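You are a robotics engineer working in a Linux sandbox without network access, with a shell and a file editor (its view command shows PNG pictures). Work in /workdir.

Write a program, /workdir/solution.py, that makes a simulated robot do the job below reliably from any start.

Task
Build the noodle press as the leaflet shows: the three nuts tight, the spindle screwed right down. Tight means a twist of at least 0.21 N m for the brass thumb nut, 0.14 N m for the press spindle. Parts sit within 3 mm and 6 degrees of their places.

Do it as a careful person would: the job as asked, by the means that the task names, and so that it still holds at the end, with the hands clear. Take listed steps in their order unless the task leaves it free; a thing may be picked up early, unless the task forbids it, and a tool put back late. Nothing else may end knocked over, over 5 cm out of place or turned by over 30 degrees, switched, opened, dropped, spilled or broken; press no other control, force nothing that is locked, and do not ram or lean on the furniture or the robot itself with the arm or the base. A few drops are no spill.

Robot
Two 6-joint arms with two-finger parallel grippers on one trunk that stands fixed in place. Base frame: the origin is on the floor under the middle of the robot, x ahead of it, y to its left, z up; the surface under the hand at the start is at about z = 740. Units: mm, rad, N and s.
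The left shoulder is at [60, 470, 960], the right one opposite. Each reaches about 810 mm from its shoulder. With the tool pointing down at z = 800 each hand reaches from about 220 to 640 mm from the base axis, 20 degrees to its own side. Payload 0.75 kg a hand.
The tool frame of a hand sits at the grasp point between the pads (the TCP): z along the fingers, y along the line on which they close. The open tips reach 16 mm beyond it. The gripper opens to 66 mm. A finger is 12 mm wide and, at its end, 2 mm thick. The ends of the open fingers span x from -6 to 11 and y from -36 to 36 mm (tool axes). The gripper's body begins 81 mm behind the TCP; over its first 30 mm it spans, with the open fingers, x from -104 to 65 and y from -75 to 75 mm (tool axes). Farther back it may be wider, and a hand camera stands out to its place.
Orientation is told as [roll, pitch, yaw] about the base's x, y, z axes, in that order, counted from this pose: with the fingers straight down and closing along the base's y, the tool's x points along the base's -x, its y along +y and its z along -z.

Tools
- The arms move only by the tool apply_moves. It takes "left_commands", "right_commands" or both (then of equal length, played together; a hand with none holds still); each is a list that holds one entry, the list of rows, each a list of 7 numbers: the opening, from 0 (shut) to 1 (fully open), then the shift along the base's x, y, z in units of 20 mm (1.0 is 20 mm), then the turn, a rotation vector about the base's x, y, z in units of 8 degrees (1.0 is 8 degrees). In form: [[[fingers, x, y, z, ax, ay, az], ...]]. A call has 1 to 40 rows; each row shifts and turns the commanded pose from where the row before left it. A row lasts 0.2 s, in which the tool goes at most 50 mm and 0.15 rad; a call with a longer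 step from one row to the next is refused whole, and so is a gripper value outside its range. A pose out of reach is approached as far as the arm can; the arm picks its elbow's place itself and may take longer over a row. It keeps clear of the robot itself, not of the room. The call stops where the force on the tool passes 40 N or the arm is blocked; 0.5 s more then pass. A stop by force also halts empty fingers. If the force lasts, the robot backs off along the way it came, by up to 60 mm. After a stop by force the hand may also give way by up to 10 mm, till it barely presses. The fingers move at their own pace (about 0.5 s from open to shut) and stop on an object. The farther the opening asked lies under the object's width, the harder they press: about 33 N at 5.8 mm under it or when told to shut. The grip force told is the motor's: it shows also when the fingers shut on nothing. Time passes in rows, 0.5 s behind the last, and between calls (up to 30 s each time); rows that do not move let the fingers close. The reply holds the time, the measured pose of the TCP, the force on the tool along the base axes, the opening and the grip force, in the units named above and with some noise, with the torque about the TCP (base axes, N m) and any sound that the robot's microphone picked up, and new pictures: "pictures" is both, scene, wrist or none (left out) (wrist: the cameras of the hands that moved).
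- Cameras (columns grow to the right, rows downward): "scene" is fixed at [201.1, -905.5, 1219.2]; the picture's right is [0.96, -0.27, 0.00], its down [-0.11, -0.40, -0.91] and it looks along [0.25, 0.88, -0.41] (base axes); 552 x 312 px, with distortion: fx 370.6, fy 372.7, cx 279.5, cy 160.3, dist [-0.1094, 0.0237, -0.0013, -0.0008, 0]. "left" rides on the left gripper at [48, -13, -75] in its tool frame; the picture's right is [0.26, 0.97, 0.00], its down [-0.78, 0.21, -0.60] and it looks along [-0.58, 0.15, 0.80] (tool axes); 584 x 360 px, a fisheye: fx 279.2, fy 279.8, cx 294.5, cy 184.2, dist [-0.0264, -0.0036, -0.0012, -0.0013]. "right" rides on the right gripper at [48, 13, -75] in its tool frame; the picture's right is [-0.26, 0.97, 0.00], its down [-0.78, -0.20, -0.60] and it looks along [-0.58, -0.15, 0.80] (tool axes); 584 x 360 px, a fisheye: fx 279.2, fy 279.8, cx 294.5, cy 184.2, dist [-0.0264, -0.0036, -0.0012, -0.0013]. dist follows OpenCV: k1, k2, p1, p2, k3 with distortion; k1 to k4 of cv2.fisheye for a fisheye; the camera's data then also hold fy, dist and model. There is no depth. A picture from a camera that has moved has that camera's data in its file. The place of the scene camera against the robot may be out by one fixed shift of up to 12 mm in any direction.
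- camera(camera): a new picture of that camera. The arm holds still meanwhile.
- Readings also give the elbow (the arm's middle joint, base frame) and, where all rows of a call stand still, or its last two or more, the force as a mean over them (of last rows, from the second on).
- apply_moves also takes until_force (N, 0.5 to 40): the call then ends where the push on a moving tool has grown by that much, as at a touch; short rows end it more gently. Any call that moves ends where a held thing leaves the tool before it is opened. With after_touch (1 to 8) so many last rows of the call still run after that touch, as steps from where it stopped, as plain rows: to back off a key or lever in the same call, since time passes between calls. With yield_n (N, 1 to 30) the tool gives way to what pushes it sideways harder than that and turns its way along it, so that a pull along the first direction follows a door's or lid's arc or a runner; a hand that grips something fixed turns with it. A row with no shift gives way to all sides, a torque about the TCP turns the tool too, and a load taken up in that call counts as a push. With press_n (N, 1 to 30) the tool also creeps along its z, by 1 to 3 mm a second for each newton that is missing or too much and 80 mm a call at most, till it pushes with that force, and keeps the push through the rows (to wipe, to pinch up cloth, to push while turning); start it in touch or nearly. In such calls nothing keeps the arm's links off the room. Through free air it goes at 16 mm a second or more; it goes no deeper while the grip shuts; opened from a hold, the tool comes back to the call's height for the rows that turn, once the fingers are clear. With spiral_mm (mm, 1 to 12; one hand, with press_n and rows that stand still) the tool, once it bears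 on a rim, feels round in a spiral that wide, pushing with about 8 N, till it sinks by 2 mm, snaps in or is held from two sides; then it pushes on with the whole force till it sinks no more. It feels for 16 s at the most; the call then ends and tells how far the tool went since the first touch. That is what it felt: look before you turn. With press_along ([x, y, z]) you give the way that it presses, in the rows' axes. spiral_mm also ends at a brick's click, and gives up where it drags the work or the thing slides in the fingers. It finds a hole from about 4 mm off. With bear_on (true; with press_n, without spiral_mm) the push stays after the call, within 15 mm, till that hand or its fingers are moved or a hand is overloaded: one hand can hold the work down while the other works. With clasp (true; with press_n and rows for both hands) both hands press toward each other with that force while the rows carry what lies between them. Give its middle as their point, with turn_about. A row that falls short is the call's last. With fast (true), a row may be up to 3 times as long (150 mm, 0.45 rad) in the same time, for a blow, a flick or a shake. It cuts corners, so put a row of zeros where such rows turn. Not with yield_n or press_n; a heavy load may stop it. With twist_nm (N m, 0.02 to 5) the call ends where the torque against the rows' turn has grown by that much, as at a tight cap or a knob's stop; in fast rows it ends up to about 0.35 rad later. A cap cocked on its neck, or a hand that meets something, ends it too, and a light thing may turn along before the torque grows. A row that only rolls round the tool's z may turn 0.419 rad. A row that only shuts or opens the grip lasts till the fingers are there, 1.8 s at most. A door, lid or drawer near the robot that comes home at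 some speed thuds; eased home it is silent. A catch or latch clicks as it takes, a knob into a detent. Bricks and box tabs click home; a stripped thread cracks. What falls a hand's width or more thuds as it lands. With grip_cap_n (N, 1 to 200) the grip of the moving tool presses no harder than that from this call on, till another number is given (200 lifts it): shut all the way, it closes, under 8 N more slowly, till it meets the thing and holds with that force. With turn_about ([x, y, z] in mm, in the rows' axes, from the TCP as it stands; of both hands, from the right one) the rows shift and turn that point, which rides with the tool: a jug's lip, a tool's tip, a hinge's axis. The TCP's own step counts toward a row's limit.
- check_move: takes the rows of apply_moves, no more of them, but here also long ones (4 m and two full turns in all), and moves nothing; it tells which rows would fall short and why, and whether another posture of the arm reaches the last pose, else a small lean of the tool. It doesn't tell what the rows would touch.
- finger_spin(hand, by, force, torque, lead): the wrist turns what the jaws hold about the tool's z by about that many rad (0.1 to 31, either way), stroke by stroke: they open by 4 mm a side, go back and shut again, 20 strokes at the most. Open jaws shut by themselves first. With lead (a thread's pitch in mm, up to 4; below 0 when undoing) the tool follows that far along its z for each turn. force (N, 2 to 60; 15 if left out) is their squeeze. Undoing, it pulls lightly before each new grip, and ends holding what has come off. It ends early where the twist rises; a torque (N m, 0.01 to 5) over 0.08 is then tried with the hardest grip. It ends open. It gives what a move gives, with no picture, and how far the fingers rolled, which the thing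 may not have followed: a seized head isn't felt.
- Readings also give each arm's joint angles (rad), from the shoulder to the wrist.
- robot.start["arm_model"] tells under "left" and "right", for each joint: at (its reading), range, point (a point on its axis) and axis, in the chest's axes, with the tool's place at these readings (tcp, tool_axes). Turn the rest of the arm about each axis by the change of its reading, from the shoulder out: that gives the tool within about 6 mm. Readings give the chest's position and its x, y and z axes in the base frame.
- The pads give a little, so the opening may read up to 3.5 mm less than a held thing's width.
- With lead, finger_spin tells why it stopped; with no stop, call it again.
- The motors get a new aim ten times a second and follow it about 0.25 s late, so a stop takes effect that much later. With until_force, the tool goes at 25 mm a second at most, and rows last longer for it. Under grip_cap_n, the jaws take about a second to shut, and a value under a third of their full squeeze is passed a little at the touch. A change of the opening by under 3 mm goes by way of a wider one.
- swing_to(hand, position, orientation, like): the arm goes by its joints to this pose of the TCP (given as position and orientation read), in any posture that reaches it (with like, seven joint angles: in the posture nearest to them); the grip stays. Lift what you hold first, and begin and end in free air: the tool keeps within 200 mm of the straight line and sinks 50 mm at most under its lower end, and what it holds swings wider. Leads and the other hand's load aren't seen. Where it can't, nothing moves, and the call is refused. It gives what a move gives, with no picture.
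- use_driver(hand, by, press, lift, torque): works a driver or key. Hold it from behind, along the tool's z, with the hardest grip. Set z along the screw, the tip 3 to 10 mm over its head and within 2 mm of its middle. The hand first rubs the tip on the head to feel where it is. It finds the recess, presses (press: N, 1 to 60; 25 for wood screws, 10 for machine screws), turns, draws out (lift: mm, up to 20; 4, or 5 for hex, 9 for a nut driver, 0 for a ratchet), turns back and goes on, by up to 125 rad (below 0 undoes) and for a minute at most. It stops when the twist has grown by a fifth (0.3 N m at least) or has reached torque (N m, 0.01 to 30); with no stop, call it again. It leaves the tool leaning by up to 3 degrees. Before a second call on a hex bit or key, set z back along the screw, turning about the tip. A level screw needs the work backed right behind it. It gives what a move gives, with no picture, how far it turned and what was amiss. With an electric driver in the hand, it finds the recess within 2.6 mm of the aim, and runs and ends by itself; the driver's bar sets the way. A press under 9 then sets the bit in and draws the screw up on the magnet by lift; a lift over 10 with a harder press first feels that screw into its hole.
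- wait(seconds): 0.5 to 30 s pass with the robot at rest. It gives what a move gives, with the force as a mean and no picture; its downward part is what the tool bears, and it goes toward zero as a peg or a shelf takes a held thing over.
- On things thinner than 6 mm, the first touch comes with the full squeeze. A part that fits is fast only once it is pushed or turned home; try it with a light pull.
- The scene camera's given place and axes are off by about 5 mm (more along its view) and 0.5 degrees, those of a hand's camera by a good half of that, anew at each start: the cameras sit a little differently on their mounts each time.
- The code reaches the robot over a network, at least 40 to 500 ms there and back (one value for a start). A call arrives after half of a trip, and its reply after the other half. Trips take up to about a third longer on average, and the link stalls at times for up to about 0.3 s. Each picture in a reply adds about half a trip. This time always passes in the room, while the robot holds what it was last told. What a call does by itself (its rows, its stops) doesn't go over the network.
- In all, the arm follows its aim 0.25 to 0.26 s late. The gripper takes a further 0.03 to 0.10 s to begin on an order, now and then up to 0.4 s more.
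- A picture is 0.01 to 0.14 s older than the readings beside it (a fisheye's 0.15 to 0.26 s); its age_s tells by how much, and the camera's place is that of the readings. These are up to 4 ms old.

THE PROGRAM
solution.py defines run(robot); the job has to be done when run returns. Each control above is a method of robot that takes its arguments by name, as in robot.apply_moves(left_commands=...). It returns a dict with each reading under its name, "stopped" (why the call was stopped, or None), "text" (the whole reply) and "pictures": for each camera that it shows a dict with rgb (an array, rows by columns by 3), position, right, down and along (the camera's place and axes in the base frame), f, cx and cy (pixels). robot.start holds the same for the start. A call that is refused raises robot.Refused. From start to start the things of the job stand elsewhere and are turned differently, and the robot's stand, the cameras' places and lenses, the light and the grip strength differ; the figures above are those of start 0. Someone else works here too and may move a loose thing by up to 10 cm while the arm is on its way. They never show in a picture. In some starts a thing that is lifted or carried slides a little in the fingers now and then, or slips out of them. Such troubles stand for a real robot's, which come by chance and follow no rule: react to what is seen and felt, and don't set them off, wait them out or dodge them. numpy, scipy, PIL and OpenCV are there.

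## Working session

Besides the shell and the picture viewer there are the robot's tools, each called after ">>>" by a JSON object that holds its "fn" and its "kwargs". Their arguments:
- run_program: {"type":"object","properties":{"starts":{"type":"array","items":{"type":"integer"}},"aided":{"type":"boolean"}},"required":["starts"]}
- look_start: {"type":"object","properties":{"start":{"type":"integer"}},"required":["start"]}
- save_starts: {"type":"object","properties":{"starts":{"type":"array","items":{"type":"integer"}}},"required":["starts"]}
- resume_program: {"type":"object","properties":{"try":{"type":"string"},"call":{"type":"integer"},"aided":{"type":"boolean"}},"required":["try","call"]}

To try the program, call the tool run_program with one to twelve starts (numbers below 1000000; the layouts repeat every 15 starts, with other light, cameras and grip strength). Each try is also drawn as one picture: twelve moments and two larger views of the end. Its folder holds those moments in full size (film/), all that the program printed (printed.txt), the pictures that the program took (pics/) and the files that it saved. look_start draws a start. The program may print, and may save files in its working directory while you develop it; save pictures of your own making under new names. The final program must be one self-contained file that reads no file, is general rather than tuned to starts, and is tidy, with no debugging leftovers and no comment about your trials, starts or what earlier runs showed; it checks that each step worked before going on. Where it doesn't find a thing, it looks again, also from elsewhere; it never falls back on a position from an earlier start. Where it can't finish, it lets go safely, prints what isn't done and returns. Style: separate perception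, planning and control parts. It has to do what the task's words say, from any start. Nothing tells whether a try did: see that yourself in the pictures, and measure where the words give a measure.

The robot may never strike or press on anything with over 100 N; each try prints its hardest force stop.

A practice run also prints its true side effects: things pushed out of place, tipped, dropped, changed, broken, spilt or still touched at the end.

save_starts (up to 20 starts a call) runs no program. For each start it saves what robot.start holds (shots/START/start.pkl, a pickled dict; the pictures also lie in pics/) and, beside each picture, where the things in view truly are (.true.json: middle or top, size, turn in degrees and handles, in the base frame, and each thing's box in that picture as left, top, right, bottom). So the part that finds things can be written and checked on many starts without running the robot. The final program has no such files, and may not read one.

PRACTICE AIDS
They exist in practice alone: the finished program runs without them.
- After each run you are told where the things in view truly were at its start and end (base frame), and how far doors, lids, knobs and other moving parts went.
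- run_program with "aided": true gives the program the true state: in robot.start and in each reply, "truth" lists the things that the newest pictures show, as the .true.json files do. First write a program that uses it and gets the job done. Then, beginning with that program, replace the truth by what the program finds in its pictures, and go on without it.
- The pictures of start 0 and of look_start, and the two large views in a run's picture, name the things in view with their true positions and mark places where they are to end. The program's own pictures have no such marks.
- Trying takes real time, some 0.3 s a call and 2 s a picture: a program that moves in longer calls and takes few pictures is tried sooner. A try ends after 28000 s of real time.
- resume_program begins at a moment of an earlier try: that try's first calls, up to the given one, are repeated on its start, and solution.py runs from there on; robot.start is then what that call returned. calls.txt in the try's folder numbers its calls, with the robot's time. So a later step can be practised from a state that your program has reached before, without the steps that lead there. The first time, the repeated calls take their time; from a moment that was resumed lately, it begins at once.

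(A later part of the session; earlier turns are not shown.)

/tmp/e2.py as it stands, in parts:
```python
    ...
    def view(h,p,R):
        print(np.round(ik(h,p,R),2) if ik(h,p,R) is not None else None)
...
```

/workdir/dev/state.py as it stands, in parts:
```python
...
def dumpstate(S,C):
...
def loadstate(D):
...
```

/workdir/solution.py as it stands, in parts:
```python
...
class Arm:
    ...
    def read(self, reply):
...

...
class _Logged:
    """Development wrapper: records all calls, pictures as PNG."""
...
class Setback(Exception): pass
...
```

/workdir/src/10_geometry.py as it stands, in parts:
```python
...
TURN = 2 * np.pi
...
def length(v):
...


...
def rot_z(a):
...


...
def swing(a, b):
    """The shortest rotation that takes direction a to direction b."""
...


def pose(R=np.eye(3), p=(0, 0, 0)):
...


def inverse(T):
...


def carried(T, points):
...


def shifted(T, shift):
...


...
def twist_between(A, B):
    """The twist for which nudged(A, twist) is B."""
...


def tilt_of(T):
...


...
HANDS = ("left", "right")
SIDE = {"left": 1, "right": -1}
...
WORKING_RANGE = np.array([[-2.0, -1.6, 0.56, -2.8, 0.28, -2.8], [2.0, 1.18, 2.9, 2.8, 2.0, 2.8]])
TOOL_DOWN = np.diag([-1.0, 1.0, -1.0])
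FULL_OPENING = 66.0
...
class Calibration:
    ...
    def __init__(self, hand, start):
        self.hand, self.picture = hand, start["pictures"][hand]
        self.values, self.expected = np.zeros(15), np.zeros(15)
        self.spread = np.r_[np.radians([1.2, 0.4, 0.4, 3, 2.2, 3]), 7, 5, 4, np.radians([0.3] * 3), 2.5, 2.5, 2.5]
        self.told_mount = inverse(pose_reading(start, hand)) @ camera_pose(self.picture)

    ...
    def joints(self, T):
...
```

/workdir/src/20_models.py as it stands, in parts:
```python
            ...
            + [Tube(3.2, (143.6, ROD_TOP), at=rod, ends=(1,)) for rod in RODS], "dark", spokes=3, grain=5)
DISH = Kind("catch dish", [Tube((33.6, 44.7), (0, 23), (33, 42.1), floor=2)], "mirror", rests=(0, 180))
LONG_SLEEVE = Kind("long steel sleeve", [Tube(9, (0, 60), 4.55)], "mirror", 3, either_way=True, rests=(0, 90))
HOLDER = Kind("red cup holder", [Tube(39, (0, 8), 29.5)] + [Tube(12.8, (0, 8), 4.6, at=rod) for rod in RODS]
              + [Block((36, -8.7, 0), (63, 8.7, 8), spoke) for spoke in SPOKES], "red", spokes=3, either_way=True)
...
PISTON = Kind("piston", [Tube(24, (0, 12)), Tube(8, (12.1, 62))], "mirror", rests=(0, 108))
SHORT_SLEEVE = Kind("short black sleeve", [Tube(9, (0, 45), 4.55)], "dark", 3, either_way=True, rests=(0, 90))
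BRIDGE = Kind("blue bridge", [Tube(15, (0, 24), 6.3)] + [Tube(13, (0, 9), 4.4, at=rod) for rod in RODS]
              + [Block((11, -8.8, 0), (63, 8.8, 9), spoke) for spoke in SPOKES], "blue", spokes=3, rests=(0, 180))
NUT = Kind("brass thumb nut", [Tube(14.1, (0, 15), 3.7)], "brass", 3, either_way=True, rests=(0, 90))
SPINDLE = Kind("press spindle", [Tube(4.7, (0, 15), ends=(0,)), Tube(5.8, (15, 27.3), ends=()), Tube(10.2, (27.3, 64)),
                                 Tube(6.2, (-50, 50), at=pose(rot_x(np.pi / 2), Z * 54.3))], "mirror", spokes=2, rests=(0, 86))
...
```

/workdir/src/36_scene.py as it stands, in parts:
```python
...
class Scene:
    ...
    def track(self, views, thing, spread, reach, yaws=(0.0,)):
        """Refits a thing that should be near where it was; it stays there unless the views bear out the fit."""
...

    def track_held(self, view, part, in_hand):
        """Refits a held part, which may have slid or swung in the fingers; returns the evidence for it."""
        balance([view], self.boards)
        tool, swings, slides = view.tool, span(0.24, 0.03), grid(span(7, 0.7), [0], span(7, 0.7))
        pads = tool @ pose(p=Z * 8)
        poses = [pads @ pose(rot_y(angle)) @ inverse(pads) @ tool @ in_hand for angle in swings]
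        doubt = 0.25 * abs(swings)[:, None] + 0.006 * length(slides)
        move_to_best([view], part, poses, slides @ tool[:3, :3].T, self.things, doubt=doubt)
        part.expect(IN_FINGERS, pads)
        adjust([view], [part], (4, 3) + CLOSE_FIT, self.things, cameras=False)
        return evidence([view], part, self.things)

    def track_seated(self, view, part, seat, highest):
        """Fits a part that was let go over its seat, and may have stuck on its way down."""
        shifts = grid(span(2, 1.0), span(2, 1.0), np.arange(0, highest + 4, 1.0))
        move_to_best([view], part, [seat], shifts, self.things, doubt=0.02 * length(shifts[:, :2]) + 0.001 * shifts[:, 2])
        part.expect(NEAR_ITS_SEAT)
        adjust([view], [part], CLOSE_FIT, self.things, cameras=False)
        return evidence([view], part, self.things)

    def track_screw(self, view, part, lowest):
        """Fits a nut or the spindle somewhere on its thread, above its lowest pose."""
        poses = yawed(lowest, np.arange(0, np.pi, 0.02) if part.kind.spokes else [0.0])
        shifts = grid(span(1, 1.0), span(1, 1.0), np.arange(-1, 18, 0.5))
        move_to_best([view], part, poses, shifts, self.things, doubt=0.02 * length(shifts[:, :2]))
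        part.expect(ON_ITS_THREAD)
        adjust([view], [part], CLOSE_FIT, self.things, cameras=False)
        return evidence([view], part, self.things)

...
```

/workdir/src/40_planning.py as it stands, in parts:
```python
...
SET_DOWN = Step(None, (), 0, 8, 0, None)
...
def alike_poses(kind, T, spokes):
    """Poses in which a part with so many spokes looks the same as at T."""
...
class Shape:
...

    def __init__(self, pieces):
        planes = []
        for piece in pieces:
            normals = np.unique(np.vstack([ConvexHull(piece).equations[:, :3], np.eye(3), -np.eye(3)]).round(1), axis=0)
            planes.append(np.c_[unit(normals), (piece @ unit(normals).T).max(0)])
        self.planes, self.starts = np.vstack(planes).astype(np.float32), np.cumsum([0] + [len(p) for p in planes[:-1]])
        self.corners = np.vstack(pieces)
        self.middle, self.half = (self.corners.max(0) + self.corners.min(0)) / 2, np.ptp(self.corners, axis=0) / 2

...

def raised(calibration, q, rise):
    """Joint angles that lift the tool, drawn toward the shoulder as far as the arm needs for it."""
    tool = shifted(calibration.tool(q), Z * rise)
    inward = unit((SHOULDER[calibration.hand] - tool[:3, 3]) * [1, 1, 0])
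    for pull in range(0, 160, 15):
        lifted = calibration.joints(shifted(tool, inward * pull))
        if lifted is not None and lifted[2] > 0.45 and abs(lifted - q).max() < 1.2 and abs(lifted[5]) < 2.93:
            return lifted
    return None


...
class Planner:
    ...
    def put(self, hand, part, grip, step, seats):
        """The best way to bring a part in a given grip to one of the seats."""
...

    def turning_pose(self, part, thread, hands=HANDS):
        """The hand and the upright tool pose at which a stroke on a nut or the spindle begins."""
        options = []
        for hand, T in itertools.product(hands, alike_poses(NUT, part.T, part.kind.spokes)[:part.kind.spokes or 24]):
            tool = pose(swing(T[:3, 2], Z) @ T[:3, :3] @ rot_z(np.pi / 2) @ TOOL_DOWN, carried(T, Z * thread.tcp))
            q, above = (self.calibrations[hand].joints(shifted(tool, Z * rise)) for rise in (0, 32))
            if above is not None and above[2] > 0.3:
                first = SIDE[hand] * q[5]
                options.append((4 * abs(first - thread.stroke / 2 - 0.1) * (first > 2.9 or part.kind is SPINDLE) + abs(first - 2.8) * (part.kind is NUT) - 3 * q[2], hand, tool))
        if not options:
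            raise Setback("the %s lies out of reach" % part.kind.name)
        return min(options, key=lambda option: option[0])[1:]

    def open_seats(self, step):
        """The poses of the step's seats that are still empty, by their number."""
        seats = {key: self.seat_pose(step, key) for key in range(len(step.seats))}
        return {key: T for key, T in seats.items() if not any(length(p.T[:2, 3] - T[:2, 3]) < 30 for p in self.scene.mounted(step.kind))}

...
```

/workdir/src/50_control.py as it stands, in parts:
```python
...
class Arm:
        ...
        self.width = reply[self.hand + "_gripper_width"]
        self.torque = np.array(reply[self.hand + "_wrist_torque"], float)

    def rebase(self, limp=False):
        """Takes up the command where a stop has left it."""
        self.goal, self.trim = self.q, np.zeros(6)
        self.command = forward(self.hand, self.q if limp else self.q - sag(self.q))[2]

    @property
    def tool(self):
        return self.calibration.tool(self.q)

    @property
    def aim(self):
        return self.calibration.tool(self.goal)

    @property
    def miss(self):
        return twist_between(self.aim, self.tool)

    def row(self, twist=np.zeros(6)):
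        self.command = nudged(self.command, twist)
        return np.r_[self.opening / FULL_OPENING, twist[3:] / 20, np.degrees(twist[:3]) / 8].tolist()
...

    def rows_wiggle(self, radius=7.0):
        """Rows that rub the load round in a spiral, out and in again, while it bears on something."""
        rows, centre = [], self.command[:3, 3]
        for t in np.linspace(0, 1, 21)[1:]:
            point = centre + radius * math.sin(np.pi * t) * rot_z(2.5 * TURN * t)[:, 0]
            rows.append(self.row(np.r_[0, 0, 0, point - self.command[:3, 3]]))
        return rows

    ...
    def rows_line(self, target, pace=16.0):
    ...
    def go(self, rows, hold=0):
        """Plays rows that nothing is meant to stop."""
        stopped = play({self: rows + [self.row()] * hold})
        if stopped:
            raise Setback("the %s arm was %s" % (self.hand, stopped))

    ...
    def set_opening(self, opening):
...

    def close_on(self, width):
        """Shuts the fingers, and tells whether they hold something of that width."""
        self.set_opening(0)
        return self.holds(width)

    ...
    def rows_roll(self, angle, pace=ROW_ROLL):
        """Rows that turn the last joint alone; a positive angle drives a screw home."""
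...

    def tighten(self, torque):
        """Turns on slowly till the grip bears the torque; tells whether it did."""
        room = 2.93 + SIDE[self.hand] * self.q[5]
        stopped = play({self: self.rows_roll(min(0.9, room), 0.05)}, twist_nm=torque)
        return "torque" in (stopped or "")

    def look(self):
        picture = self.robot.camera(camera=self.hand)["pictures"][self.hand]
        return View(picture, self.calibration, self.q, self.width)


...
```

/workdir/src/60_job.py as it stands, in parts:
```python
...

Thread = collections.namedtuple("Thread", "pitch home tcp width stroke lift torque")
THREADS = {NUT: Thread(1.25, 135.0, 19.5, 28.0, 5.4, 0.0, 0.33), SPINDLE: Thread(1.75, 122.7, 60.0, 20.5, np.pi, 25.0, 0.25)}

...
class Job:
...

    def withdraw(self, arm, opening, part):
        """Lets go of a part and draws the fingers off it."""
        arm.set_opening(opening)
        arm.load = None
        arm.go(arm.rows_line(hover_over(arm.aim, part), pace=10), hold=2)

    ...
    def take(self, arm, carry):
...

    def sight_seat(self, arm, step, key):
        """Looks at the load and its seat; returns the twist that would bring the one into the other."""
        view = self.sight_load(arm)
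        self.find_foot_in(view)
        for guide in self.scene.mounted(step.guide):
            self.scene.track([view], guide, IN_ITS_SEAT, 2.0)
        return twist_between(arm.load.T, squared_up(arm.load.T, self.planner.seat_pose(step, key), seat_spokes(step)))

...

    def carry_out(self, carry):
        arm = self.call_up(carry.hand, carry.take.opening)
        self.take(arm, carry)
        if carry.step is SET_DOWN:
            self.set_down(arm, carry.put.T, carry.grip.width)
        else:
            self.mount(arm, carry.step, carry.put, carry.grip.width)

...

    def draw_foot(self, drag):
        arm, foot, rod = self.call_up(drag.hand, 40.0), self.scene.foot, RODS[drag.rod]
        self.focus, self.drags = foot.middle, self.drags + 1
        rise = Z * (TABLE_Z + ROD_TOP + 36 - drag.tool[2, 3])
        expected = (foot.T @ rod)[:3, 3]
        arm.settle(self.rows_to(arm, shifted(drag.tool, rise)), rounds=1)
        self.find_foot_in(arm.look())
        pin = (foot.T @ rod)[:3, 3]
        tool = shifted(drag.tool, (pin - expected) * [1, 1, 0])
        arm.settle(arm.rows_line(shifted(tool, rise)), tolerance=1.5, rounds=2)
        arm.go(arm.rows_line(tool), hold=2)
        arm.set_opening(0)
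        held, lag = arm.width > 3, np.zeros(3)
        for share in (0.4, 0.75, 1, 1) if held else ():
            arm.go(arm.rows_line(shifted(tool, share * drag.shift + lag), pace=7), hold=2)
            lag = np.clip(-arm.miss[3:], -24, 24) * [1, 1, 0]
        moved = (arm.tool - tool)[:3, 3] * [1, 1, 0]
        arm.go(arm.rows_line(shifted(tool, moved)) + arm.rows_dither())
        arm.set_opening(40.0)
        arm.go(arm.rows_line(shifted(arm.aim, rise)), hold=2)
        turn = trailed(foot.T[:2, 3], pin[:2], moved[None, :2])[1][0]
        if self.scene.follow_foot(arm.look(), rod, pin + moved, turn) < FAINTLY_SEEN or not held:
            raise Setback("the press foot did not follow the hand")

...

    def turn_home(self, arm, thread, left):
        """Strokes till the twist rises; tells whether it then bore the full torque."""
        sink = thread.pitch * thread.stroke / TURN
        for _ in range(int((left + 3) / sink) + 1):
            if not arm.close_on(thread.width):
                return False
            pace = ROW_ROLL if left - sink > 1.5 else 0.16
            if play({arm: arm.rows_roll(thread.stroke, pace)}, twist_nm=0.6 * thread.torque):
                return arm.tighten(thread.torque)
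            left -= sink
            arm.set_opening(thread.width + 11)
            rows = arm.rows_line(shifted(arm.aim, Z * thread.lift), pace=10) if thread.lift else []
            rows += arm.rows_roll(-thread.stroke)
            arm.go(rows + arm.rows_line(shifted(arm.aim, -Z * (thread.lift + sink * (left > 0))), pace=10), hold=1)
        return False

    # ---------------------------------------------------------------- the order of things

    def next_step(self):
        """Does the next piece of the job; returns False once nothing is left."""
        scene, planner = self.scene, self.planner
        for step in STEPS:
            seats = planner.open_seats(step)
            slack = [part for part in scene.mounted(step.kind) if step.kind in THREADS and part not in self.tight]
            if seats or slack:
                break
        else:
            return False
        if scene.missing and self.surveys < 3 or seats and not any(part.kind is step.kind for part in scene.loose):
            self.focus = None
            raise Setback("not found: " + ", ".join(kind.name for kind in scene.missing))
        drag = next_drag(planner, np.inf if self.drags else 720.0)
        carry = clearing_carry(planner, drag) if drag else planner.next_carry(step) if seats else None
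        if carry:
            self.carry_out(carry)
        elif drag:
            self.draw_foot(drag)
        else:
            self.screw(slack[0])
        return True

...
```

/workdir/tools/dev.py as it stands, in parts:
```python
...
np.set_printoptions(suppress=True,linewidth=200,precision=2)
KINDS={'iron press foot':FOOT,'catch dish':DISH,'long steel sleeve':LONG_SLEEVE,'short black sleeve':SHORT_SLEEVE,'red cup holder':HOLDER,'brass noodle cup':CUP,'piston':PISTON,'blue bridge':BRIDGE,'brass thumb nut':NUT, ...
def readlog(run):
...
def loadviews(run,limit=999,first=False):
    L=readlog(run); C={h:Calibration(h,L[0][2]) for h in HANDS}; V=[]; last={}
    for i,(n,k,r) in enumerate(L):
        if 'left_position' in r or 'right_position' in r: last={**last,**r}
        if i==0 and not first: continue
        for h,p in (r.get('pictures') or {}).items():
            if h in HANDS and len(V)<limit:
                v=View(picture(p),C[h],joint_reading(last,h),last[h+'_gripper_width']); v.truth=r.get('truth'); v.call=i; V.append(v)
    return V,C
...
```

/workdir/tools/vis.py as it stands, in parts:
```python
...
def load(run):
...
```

```bash
cd /workdir && cat > dev/instr.py <<'EOF'


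# ---- development instrumentation
import base64 as _b64, zlib as _zlib
np.set_printoptions(suppress=True, linewidth=220, precision=1)
_R = [None]; _F = open("trace.txt", "w"); _cpu = [_time.process_time()]
_NAMES = {'iron press foot':FOOT,'catch dish':DISH,'long steel sleeve':LONG_SLEEVE,'short black sleeve':SHORT_SLEEVE,'red cup holder':HOLDER,'brass noodle cup':CUP,'piston':PISTON,'blue bridge':BRIDGE,'brass thumb nut':NUT,'press spindle':SPINDLE}
def _say(*a):
    r = _R[0]; print("%4d %6.1f" % (r.n, r.t), *a, file=_F, flush=True)
def _v(x, d=1): return "(" + ",".join("%.*f" % (d, t) for t in x) + ")"
def _tw(t): return _v(t[3:]) + _v(np.degrees(t[:3]))
def _true(thing):
    best = None
    for t in _R[0].truth or []:
        if _NAMES.get(t["name"]) is thing.kind:
            c = np.array(t["centre"], float)
            if thing.kind in (HOLDER, BRIDGE): c = c - rot_z(np.radians(t["yaw"])) @ [0, 17.6, 0]
            d = thing.middle - c
            if best is None or length(d) < length(best[0]): best = d, t
    return "" if best is None else " err%s t%s" % (_v(best[0]), best[1]["tilt"])
def _wrap(cls, name, before=None, after=None):
    f = getattr(cls, name)
    def g(*a, **k):
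        if before: before(*a, **k)
        r = f(*a, **k)
        if after: after(r, *a, **k)
        return r
    setattr(cls, name, g)
_lean = lambda T: round(np.degrees(np.arccos(min(1, -T[2, 2]))))
def _th(t): return "%s %s t%.1f" % (t.kind.name, _v(t.middle), np.degrees(tilt_of(t.T))) + _true(t)
_wrap(Scene, "track", after=lambda r, s, views, thing, *a, **k: _say("    track %.2f" % r, _th(thing)))
_wrap(Scene, "track_held", after=lambda r, s, view, part, in_hand: _say("    held %.2f" % r, _th(part), "slid", _tw(twist_between(in_hand, inverse(view.tool) @ part.T))))
_wrap(Scene, "track_seated", after=lambda r, s, view, part, seat, *a: _say("    seated %.2f" % r, _th(part), "gap", _tw(twist_between(seat, part.T))))
_wrap(Scene, "track_screw", after=lambda r, s, view, part, lowest: _say("    screw %.2f" % r, _th(part), "gap", _tw(twist_between(lowest, part.T))))
_wrap(Job, "sight_seat", after=lambda r, s, arm, *a: _say("   seat gap", _tw(r), "miss", _tw(arm.miss), "w%.1f" % arm.width))
_wrap(Job, "carry_out", before=lambda s, c: _say("CARRY", c.hand, _th(c.part), "lean %d>%d" % (_lean(c.take.T @ c.grip.tool), _lean(c.put.T @ c.grip.tool)), "w%.0f" % c.grip.width, "to", _v(c.put.T[:3, 3], 0), "DOWN" * (c.step is SET_DOWN), "drop", c.put.drop))
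_wrap(Job, "draw_foot", before=lambda s, d: _say("DRAG", d.hand, d.rod, _v(d.shift), _v(d.track[-1])))
_wrap(Job, "screw", before=lambda s, p: _say("SCREW", _th(p)))
_wrap(Job, "recover", before=lambda s: _say("RECOVER", s.focus), after=lambda r, s: [_say("   known", _th(t)) for t in s.scene.foot.group + s.scene.loose])
_wrap(Job, "enter", before=lambda s, *a: _say("  enter"), after=lambda r, s, *a: _say("  entered"))
_wrap(Arm, "close_on", after=lambda r, s, w: _say("   close", r, "w%.1f" % s.width, "miss", _tw(s.miss)))
_wrap(Arm, "rows_wiggle", before=lambda s, *a: _say("   wiggle, miss", _tw(s.miss)))
_wrap(Arm, "tighten", after=lambda r, s, *a: _say("   tighten", r, _v(s.torque, 2)))
_wrap(Job, "withdraw", before=lambda s, arm, *a: _say("   let go, miss", _tw(arm.miss), "w%.1f" % arm.width))
_wrap(Setback, "__init__", before=lambda s, *a: _say("!! SETBACK", *a))
_play = play
def play(rows, **options):
    r = _play(rows, **options)
    if r: _say("   stopped:", r)
    return r
def _snapshot(job):
    D = dumpstate(job.scene, {h: a.calibration for h, a in job.arms.items()})
    for h in D["C"]:
        p = D["C"][h]["picture"]; D["C"][h]["picture"] = {**p, "rgb": cv2.imencode(".jpg", np.asarray(p["rgb"]))[1]}
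    D["arms"] = {h: {k: v for k, v in vars(a).items() if k not in ("robot", "calibration", "load")} for h, a in job.arms.items()}
    D["job"] = {k: v for k, v in vars(job).items() if k not in ("arms", "scene", "planner", "tight")}
    D["tight"] = [job.scene.foot.riders.index(p) for p in job.tight if p in job.scene.foot.riders]
    _pickle.dump(D, open("state_%04d.pk" % _R[0].n, "wb"))
    _say("state, cpu %.0f" % (_time.process_time() - _cpu[0]))
_wrap(Job, "next_step", before=_snapshot)
def run(robot):
    r = _R[0] = _Logged(robot)
    try:
        if _RESUME:
            D = _pickle.loads(_zlib.decompress(_b64.b64decode(_RESUME)))
            scene, C = loadstate(D)
            r.start = {**robot.start, "pictures": {h: C[h].picture for h in HANDS}}
            if "left_position" not in r.start: r.start.update(D["last"])
            job = Job(r); job.scene = scene; r.n = D["n"]
            for h, a in job.arms.items(): vars(a).update(D["arms"][h]); a.calibration = C[h]
            vars(job).update(D["job"]); job.planner = Planner(scene, C); job.tight = [scene.foot.riders[i] for i in D["tight"]]
            recover = job.recover
            def first(): job.recover = recover
            job.recover = first
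        else:
            job = Job(r)
        _HOOK(job)
        job.run()
    except Exception:
        _tb.print_exc(); _say(_tb.format_exc()); print(_tb.format_exc()[-900:])
    _say("END cpu %.0f" % _time.process_time())
def _HOOK(job): pass
EOF
cat > tools/build.py <<'EOF'
"""build.py [final | dev [RUN CALL] [+extra.py]]"""
import sys,glob,pickle,zlib,base64,re
src=''.join(open(f).read() for f in sorted(glob.glob('/workdir/src/*.py')))
a=[x for x in sys.argv[1:] if x[0]!='+']; extra=[x[1:] for x in sys.argv[1:] if x[0]=='+']
if a[0]=='dev':
    res=''
    if len(a)>1:
        D=pickle.load(open('/workdir/runs/%s/state_%04d.pk'%(a[1],int(a[2])),'rb')); D['n']=int(a[2])
        f=open('/workdir/runs/%s/log.pk'%a[1],'rb'); L=[]
        while True:
            try: L.append(pickle.load(f)[2])
            except Exception: break
        first=int(open('/workdir/runs/%s/trace.txt'%a[1]).readline().split()[0])
        last={}
        for r in L[:D['n']-first+1]: last.update({k:v for k,v in r.items() if k.startswith(('left_','right_'))})
        D['last']=last
        res=base64.b64encode(zlib.compress(pickle.dumps(D))).decode()
    src+=''.join(open('/workdir/dev/%s.py'%n).read() for n in ('log','state','instr'))+'_RESUME = %r\n'%res+''.join(open(e).read() for e in extra)
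compile(src,'solution.py','exec')
open('/workdir/solution.py','w').write(src); print(len(src.splitlines()),'lines')
EOF
python - <<'EOF'
import re
p='/workdir/src/40_planning.py'; s=open(p).read()
old=s[s.index('    def turning_pose'):s.index('    def open_seats')]
new='''    def turning_pose(self, part, thread, hands=HANDS):
        """The hand and the upright tool pose at which a stroke on a nut or the spindle begins."""
        options = []
        for hand, T in itertools.product(hands, alike_poses(SPINDLE, part.T, part.kind.spokes)):
            tool = pose(swing(T[:3, 2], Z) @ T[:3, :3] @ rot_z(np.pi / 2) @ TOOL_DOWN, carried(T, Z * thread.tcp))
            q, above = (self.calibrations[hand].joints(shifted(tool, Z * rise)) for rise in (0, 32))
            if above is not None and above[2] > 0.3 and SIDE[hand] * q[5] < ROLL_LIMIT:
                options.append((-SIDE[hand] * q[5] - 8 * q[2], hand, tool))
        if not options:
            raise Setback("the %s lies out of reach" % part.kind.name)
        return min(options, key=lambda option: option[0])[1:]

'''
open(p,'w').write(s.replace(old,new))
p='/workdir/src/10_geometry.py'; s=open(p).read()
s=s.replace("TOOL_DOWN = np.diag","ROLL_LIMIT = 2.9\nTOOL_DOWN = np.diag"); open(p,'w').write(s)
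EOF
python tools/build.py dev && python -m pyflakes solution.py 2>&1 | head
```

```text
2280 lines
python3.13: No module named pyflakes
```

```bash
cd /workdir && python - <<'EOF'
p='/workdir/src/60_job.py'; s=open(p).read()
old=s[s.index('    def turn_home'):s.index('    # ---------------------------------------------------------------- the order')]
new='''    def turn_home(self, arm, thread, left):
        """Strokes till the twist rises and then, in a fresh grip, rises again; tells whether it did."""
        met = False
        while left > -3 and arm.close_on(thread.width):
            first = arm.roll
            stroke = first + ROLL_LIMIT - 0.1
            free = min(stroke, max(0.0, left - 1.5) / thread.pitch * TURN) * (not met)
            rows = arm.rows_roll(free) if free else []
            rows += arm.rows_roll(stroke - free, 0.06 if met else 0.16) if free < stroke else []
            stopped = play({arm: rows}, twist_nm=thread.torque * (1 if met else 0.6))
            if stopped and "torque" not in stopped:
                raise Setback("the %s arm was %s" % (arm.hand, stopped))
            if stopped and met:
                return True
            met, sink = bool(stopped), (first - arm.roll) / TURN * thread.pitch
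            left -= sink
            arm.set_opening(thread.width + 11)
            back = (ROLL_LIMIT - 0.1 - arm.roll) // thread.period * thread.period
            rows = arm.rows_line(shifted(arm.aim, Z * thread.lift), pace=10) if thread.lift and back else []
            rows += arm.rows_roll(-back)
            arm.go(rows + arm.rows_line(shifted(arm.aim, -Z * (thread.lift * (back > 0) + sink * (left > 0))), pace=10), hold=1)
        return False

'''
s=s.replace(old,new)
s=s.replace('"pitch home tcp width stroke lift torque")','"pitch home tcp width period lift torque")').replace("28.0, 5.4, 0.0, 0.33","28.0, 0.1, 0.0, 0.33")
open(p,'w').write(s)
p='/workdir/src/50_control.py'; s=open(p).read()
old=s[s.index('    def tighten'):s.index('    def look')]
s=s.replace(old,'')
s=s.replace('''    @property
    def miss(self):''','''    @property
    def roll(self):
        """The last joint's goal, which falls as a screw is driven home."""
        return SIDE[self.hand] * self.goal[5]

    @property
    def miss(self):''')
open(p,'w').write(s)
p='/workdir/dev/instr.py'; s=open(p).read()
s=s.replace('''_wrap(Arm, "tighten", after=lambda r, s, *a: _say("   tighten", r, _v(s.torque, 2)))\n''','')
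s=s.replace('''_say("   stopped:", r)''','''_say("   stopped:", r, [_v(a.torque, 2) for a in rows], options)''')
open(p,'w').write(s)
EOF
python tools/build.py dev
```

```text
2285 lines
```

>>> {"fn": "run_program", "kwargs": {"starts": [47,54,51,55], "aided": true}}

```text
start 47: the program ran to its end; ended at 1393 s after 545 calls; force stops 0; side effects: none; picture: runs/015_start47/film.png
truly, at the start (base frame, mm): iron press foot middle [415.0, -50.0, 814.0], turned -90.0 degrees; catch dish middle [274.0, -429.0, 761.0], turned -62.0 degrees; long steel sleeve middle [288.0, 184.0, 780.0], turned 116.0 degrees; short black sleeve middle [470.0, 375.0, 762.0], turned 133.0 degrees; long steel sleeve middle [388.0, 200.0, 780.0], turned -79.0 degrees; short black sleeve middle [343.0, 114.0, 772.0], turned -61.0 degrees; long steel sleeve middle [274.0, 356.0, 780.0], turned -56.0 degrees; short black sleeve middle [391.0, 322.0, 772.0], turned 36.0 degrees; red cup holder middle [488.0, 262.0, 754.0], turned -90.0 degrees; brass noodle cup middle [255.0, -245.0, 775.0], turned 28.0 degrees; piston middle [382.0, 389.0, 771.0], turned -134.0 degrees; blue bridge middle [461.0, -364.0, 762.0], turned 17.0 degrees; brass thumb nut middle [562.0, 145.0, 757.0], turned -25.0 degrees; brass thumb nut middle [482.0, 128.0, 757.0], turned -5.0 degrees; brass thumb nut middle [416.0, 152.0, 757.0], turned 3.0 degrees; press spindle middle [504.0, -213.0, 782.0], turned 30.0 degrees
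truly, at the end (base frame, mm): iron press foot middle [386.0, -45.0, 814.0], turned -115.0 degrees; catch dish middle [386.0, -43.0, 764.0], turned 58.0 degrees; long steel sleeve middle [329.0, -85.0, 783.0], turned -117.0 degrees; short black sleeve middle [329.0, -85.0, 843.0], turned 180.0 degrees; long steel sleeve middle [381.0, 25.0, 783.0], turned -94.0 degrees; short black sleeve middle [380.0, 25.0, 843.0], turned -55.0 degrees; long steel sleeve middle [450.0, -74.0, 783.0], turned -128.0 degrees; short black sleeve middle [476.0, 212.0, 772.0], turned 67.0 degrees; red cup holder middle [402.0, -52.0, 817.0], turned -115.0 degrees; brass noodle cup middle [387.0, -45.0, 818.0], turned -151.0 degrees; piston middle [386.0, -45.0, 828.0], turned 13.0 degrees; blue bridge middle [461.0, -364.0, 762.0], turned 17.0 degrees; brass thumb nut middle [562.0, 145.0, 757.0], turned -25.0 degrees; brass thumb nut middle [482.0, 128.0, 757.0], turned -5.0 degrees; brass thumb nut middle [416.0, 152.0, 757.0], turned 3.0 degrees; press spindle middle [504.0, -213.0, 782.0], turned 30.0 degrees
Setback: the press foot is not where it was
Setback: the piston does not sit in its place
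Setback: the press foot is not where it was
Setback: the press foot is not where it was
Setback: the press foot is not where it was
Setback: the press foot is not where it was
Setback: the press foot is not where it was
Setback: the press foot is not where it was
Setback: the press foot is not where it was
Setback: the press foot is not where it was
Setback: the press foot is not where it was
Setback: the press foot is not where it was
Not done: place a short black sleeve; place a blue bridge; place a brass thumb nut; place a brass thumb nut; place a brass thumb nut; place a press spindle

start 54: the program ran to its end; ended at 1086 s after 465 calls; force stops 0; side effects: none; picture: runs/015_start54/film.png
truly, at the start (base frame, mm): iron press foot middle [465.0, -100.0, 814.0], turned -90.0 degrees; catch dish middle [351.0, -391.0, 761.0], turned 10.0 degrees; long steel sleeve middle [304.0, 133.0, 780.0], turned -90.0 degrees; short black sleeve middle [531.0, 337.0, 749.0], turned -167.0 degrees; long steel sleeve middle [419.0, 357.0, 770.0], turned 151.0 degrees; short black sleeve middle [381.0, 245.0, 772.0], turned -109.0 degrees; long steel sleeve middle [430.0, 263.0, 780.0], turned 92.0 degrees; short black sleeve middle [319.0, 323.0, 762.0], turned 137.0 degrees; red cup holder middle [537.0, 212.0, 754.0], turned -90.0 degrees; brass noodle cup middle [411.0, -252.0, 775.0], turned 90.0 degrees; piston middle [318.0, -43.0, 771.0], turned -20.0 degrees; blue bridge middle [611.0, -460.0, 762.0], turned -137.0 degrees; brass thumb nut middle [509.0, 28.0, 757.0], turned -149.0 degrees; brass thumb nut middle [418.0, 128.0, 757.0], turned -23.0 degrees; brass thumb nut middle [387.0, 57.0, 757.0], turned 149.0 degrees; press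 spindle middle [561.0, -272.0, 782.0], turned -21.0 degrees
truly, at the end (base frame, mm): iron press foot middle [368.0, -83.0, 814.0], turned -46.0 degrees; catch dish middle [369.0, -82.0, 764.0], turned -105.0 degrees; long steel sleeve middle [419.0, -34.0, 783.0], turned -151.0 degrees; short black sleeve middle [531.0, 337.0, 749.0], turned -167.0 degrees; long steel sleeve middle [385.0, -151.0, 783.0], turned -47.0 degrees; short black sleeve middle [381.0, 245.0, 772.0], turned -109.0 degrees; long steel sleeve middle [301.0, -64.0, 783.0], turned 38.0 degrees; short black sleeve middle [319.0, 323.0, 762.0], turned 137.0 degrees; red cup holder middle [351.0, -78.0, 874.0], turned 74.0 degrees; brass noodle cup middle [411.0, -252.0, 775.0], turned 90.0 degrees; piston middle [482.0, -377.0, 781.0], turned -59.0 degrees; blue bridge middle [611.0, -460.0, 762.0], turned -137.0 degrees; brass thumb nut middle [509.0, 28.0, 757.0], turned -149.0 degrees; brass thumb nut middle [418.0, 128.0, 757.0], turned -23.0 degrees; brass thumb nut middle [387.0, 57.0, 757.0], turned 149.0 degrees; press spindle middle [561.0, -272.0, 782.0], turned -21.0 degrees
Setback: the right arm was stopped in row 11 (right hand): the held thing left the tool; the commanded pose is now the measured one
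Setback: the left arm was stopped in row 6 (left hand): the held thing left the tool; the commanded pose is now the measured one
Setback: the left arm was stopped in row 4 (left hand): the held thing left the tool; the commanded pose is now the measured one
Setback: the red cup holder is not where it was
Setback: the left arm was stopped in row 6 (left hand): the held thing left the tool; the commanded pose is now the measured one
Setback: the left arm was stopped in row 5 (left hand): the held thing left the tool; the commanded pose is now the measured one
Setback: not found: red cup holder
Setback: not found: red cup holder
Setback: not found: red cup holder
Setback: not found: red cup holder
Setback: not found: red cup holder
Setback: not found: red cup holder
Not done: place a red cup holder; place a brass cup; place a piston; place a short black sleeve; place a short black sleeve; place a short black sleeve; place a blue bridge; place a brass thumb nut; place a brass thumb nut; place a brass thumb nut; place a press spindle

start 51: the program ran to its end; ended at 1927 s after 840 calls; force stops 0; side effects: none; picture: runs/015_start51/film.png
truly, at the start (base frame, mm): iron press foot middle [438.0, -53.0, 814.0], turned -5.0 degrees; catch dish middle [299.0, -321.0, 761.0], turned -119.0 degrees; long steel sleeve middle [323.0, 206.0, 780.0], turned 107.0 degrees; short black sleeve middle [391.0, 259.0, 772.0], turned -106.0 degrees; long steel sleeve middle [263.0, 156.0, 780.0], turned 84.0 degrees; short black sleeve middle [299.0, 39.0, 762.0], turned 131.0 degrees; long steel sleeve middle [342.0, 352.0, 780.0], turned 176.0 degrees; short black sleeve middle [333.0, 137.0, 772.0], turned -176.0 degrees; red cup holder middle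 [487.0, 262.0, 754.0], turned -90.0 degrees; brass noodle cup middle [438.0, -293.0, 775.0], turned -136.0 degrees; piston middle [275.0, 100.0, 781.0], turned -17.0 degrees; blue bridge middle [518.0, -453.0, 762.0], turned 154.0 degrees; brass thumb nut middle [516.0, 86.0, 757.0], turned 27.0 degrees; brass thumb nut middle [465.0, 117.0, 757.0], turned -90.0 degrees; brass thumb nut middle [378.0, 149.0, 757.0], turned -110.0 degrees; press spindle middle [523.0, -200.0, 782.0], turned -92.0 degrees
truly, at the end (base frame, mm): iron press foot middle [329.0, -33.0, 814.0], turned -53.0 degrees; catch dish middle [330.0, -31.0, 764.0], turned 143.0 degrees; long steel sleeve middle [338.0, -102.0, 783.0], turned -16.0 degrees; short black sleeve middle [265.0, -6.0, 843.0], turned -137.0 degrees; long steel sleeve middle [385.0, 10.0, 783.0], turned 123.0 degrees; short black sleeve middle [338.0, -103.0, 843.0], turned 123.0 degrees; long steel sleeve middle [264.0, -6.0, 783.0], turned 114.0 degrees; short black sleeve middle [385.0, 9.0, 843.0], turned 157.0 degrees; red cup holder middle [313.0, -26.0, 817.0], turned 67.0 degrees; brass noodle cup middle [329.0, -33.0, 818.0], turned 94.0 degrees; piston middle [330.0, -32.0, 828.0], turned -83.0 degrees; blue bridge middle [331.0, -49.0, 878.0], turned -173.0 degrees; brass thumb nut middle [385.0, 10.0, 891.0], turned 16.0 degrees; brass thumb nut middle [264.0, -5.0, 891.0], turned -108.0 degrees; brass thumb nut middle [338.0, -102.0, 891.0], turned -175.0 degrees; press spindle middle [523.0, -200.0, 782.0], turned -92.0 degrees
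Setback: the catch dish does not go into its place
Setback: the red cup holder is not where it was
Setback: the brass cup does not sit in its place
Setback: the brass cup does not sit in its place
Setback: the left arm was stopped in row 15 (left hand): the held thing left the tool; the commanded pose is now the measured one
Setback: not found: brass thumb nut
Setback: not found: brass thumb nut
Setback: not found: brass thumb nut
Setback: not found: brass thumb nut
Setback: not found: brass thumb nut
Setback: not found: brass thumb nut
Setback: not found: brass thumb nut
Not done: place a brass thumb nut; place a press spindle; tighten a brass thumb nut; tighten a brass thumb nut

start 55: the program ran to its end; ended at 1970 s after 814 calls; force stops 1, the hardest at 40 N; side effects: none; picture: runs/015_start55/film.png
truly, at the start (base frame, mm): iron press foot middle [465.0, 0.0, 814.0], turned -90.0 degrees; catch dish middle [379.0, -385.0, 761.0], turned -77.0 degrees; long steel sleeve middle [426.0, 404.0, 780.0], turned -17.0 degrees; short black sleeve middle [467.0, 422.0, 762.0], turned -19.0 degrees; long steel sleeve middle [367.0, 355.0, 780.0], turned -6.0 degrees; short black sleeve middle [303.0, 0.0, 762.0], turned -17.0 degrees; long steel sleeve middle [297.0, 290.0, 780.0], turned 106.0 degrees; short black sleeve middle [368.0, 181.0, 772.0], turned 119.0 degrees; red cup holder middle [538.0, 312.0, 754.0], turned -90.0 degrees; brass noodle cup middle [308.0, -244.0, 775.0], turned 59.0 degrees; piston middle [327.0, 440.0, 771.0], turned 169.0 degrees; blue bridge middle [552.0, -392.0, 762.0], turned -139.0 degrees; brass thumb nut middle [611.0, 205.0, 757.0], turned 75.0 degrees; brass thumb nut middle [482.0, 131.0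, 757.0], turned 166.0 degrees; brass thumb nut middle [451.0, 204.0, 757.0], turned -126.0 degrees; press spindle middle [478.0, -147.0, 782.0], turned -60.0 degrees
truly, at the end (base frame, mm): iron press foot middle [377.0, 24.0, 814.0], turned -143.0 degrees; catch dish middle [390.0, 23.0, 767.0], turned -164.0 degrees; long steel sleeve middle [419.0, -31.0, 783.0], turned 48.0 degrees; short black sleeve middle [467.0, 422.0, 762.0], turned -19.0 degrees; long steel sleeve middle [307.0, 15.0, 783.0], turned -80.0 degrees; short black sleeve middle [287.0, 103.0, 762.0], turned -22.0 degrees; long steel sleeve middle [530.0, 9.0, 749.0], turned -165.0 degrees; short black sleeve middle [368.0, 181.0, 772.0], turned 119.0 degrees; red cup holder middle [356.0, 28.0, 886.0], turned 94.0 degrees; brass noodle cup middle [305.0, -256.0, 775.0], turned 60.0 degrees; piston middle [327.0, 440.0, 771.0], turned 169.0 degrees; blue bridge middle [552.0, -399.0, 762.0], turned -138.0 degrees; brass thumb nut middle [482.0, 131.0, 757.0], turned 166.0 degrees; brass thumb nut middle [451.0, 204.0, 757.0], turned -126.0 degrees; press spindle middle [472.0, -156.0, 782.0], turned -58.0 degrees; press parts board middle [432.0, -285.0, 756.0], turned -87.0 degrees
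Setback: the catch dish does not go into its place
Setback: the catch dish is not where it was
Setback: the catch dish does not go into its place
Setback: the catch dish does not go into its place
Setback: the catch dish does not go into its place
Setback: the long steel sleeve does not sit in its place
Setback: the long steel sleeve does not go into its place
Setback: the left arm was stopped in row 7 (left hand): the force on the tool passed its limit at 40 N (the readings are from after the stop); the commanded pose is now the measured one
Setback: the left arm was stopped in row 9 (left hand): the held thing left the tool; the commanded pose is now the measured one
Setback: not found: red cup holder
Setback: not found: red cup holder
Setback: not found: red cup holder
Not done: place a red cup holder; place a brass cup; place a piston; place a short black sleeve; place a short black sleeve; place a short black sleeve; place a blue bridge; place a brass thumb nut; place a brass thumb nut; place a brass thumb nut; place a press spindle
```

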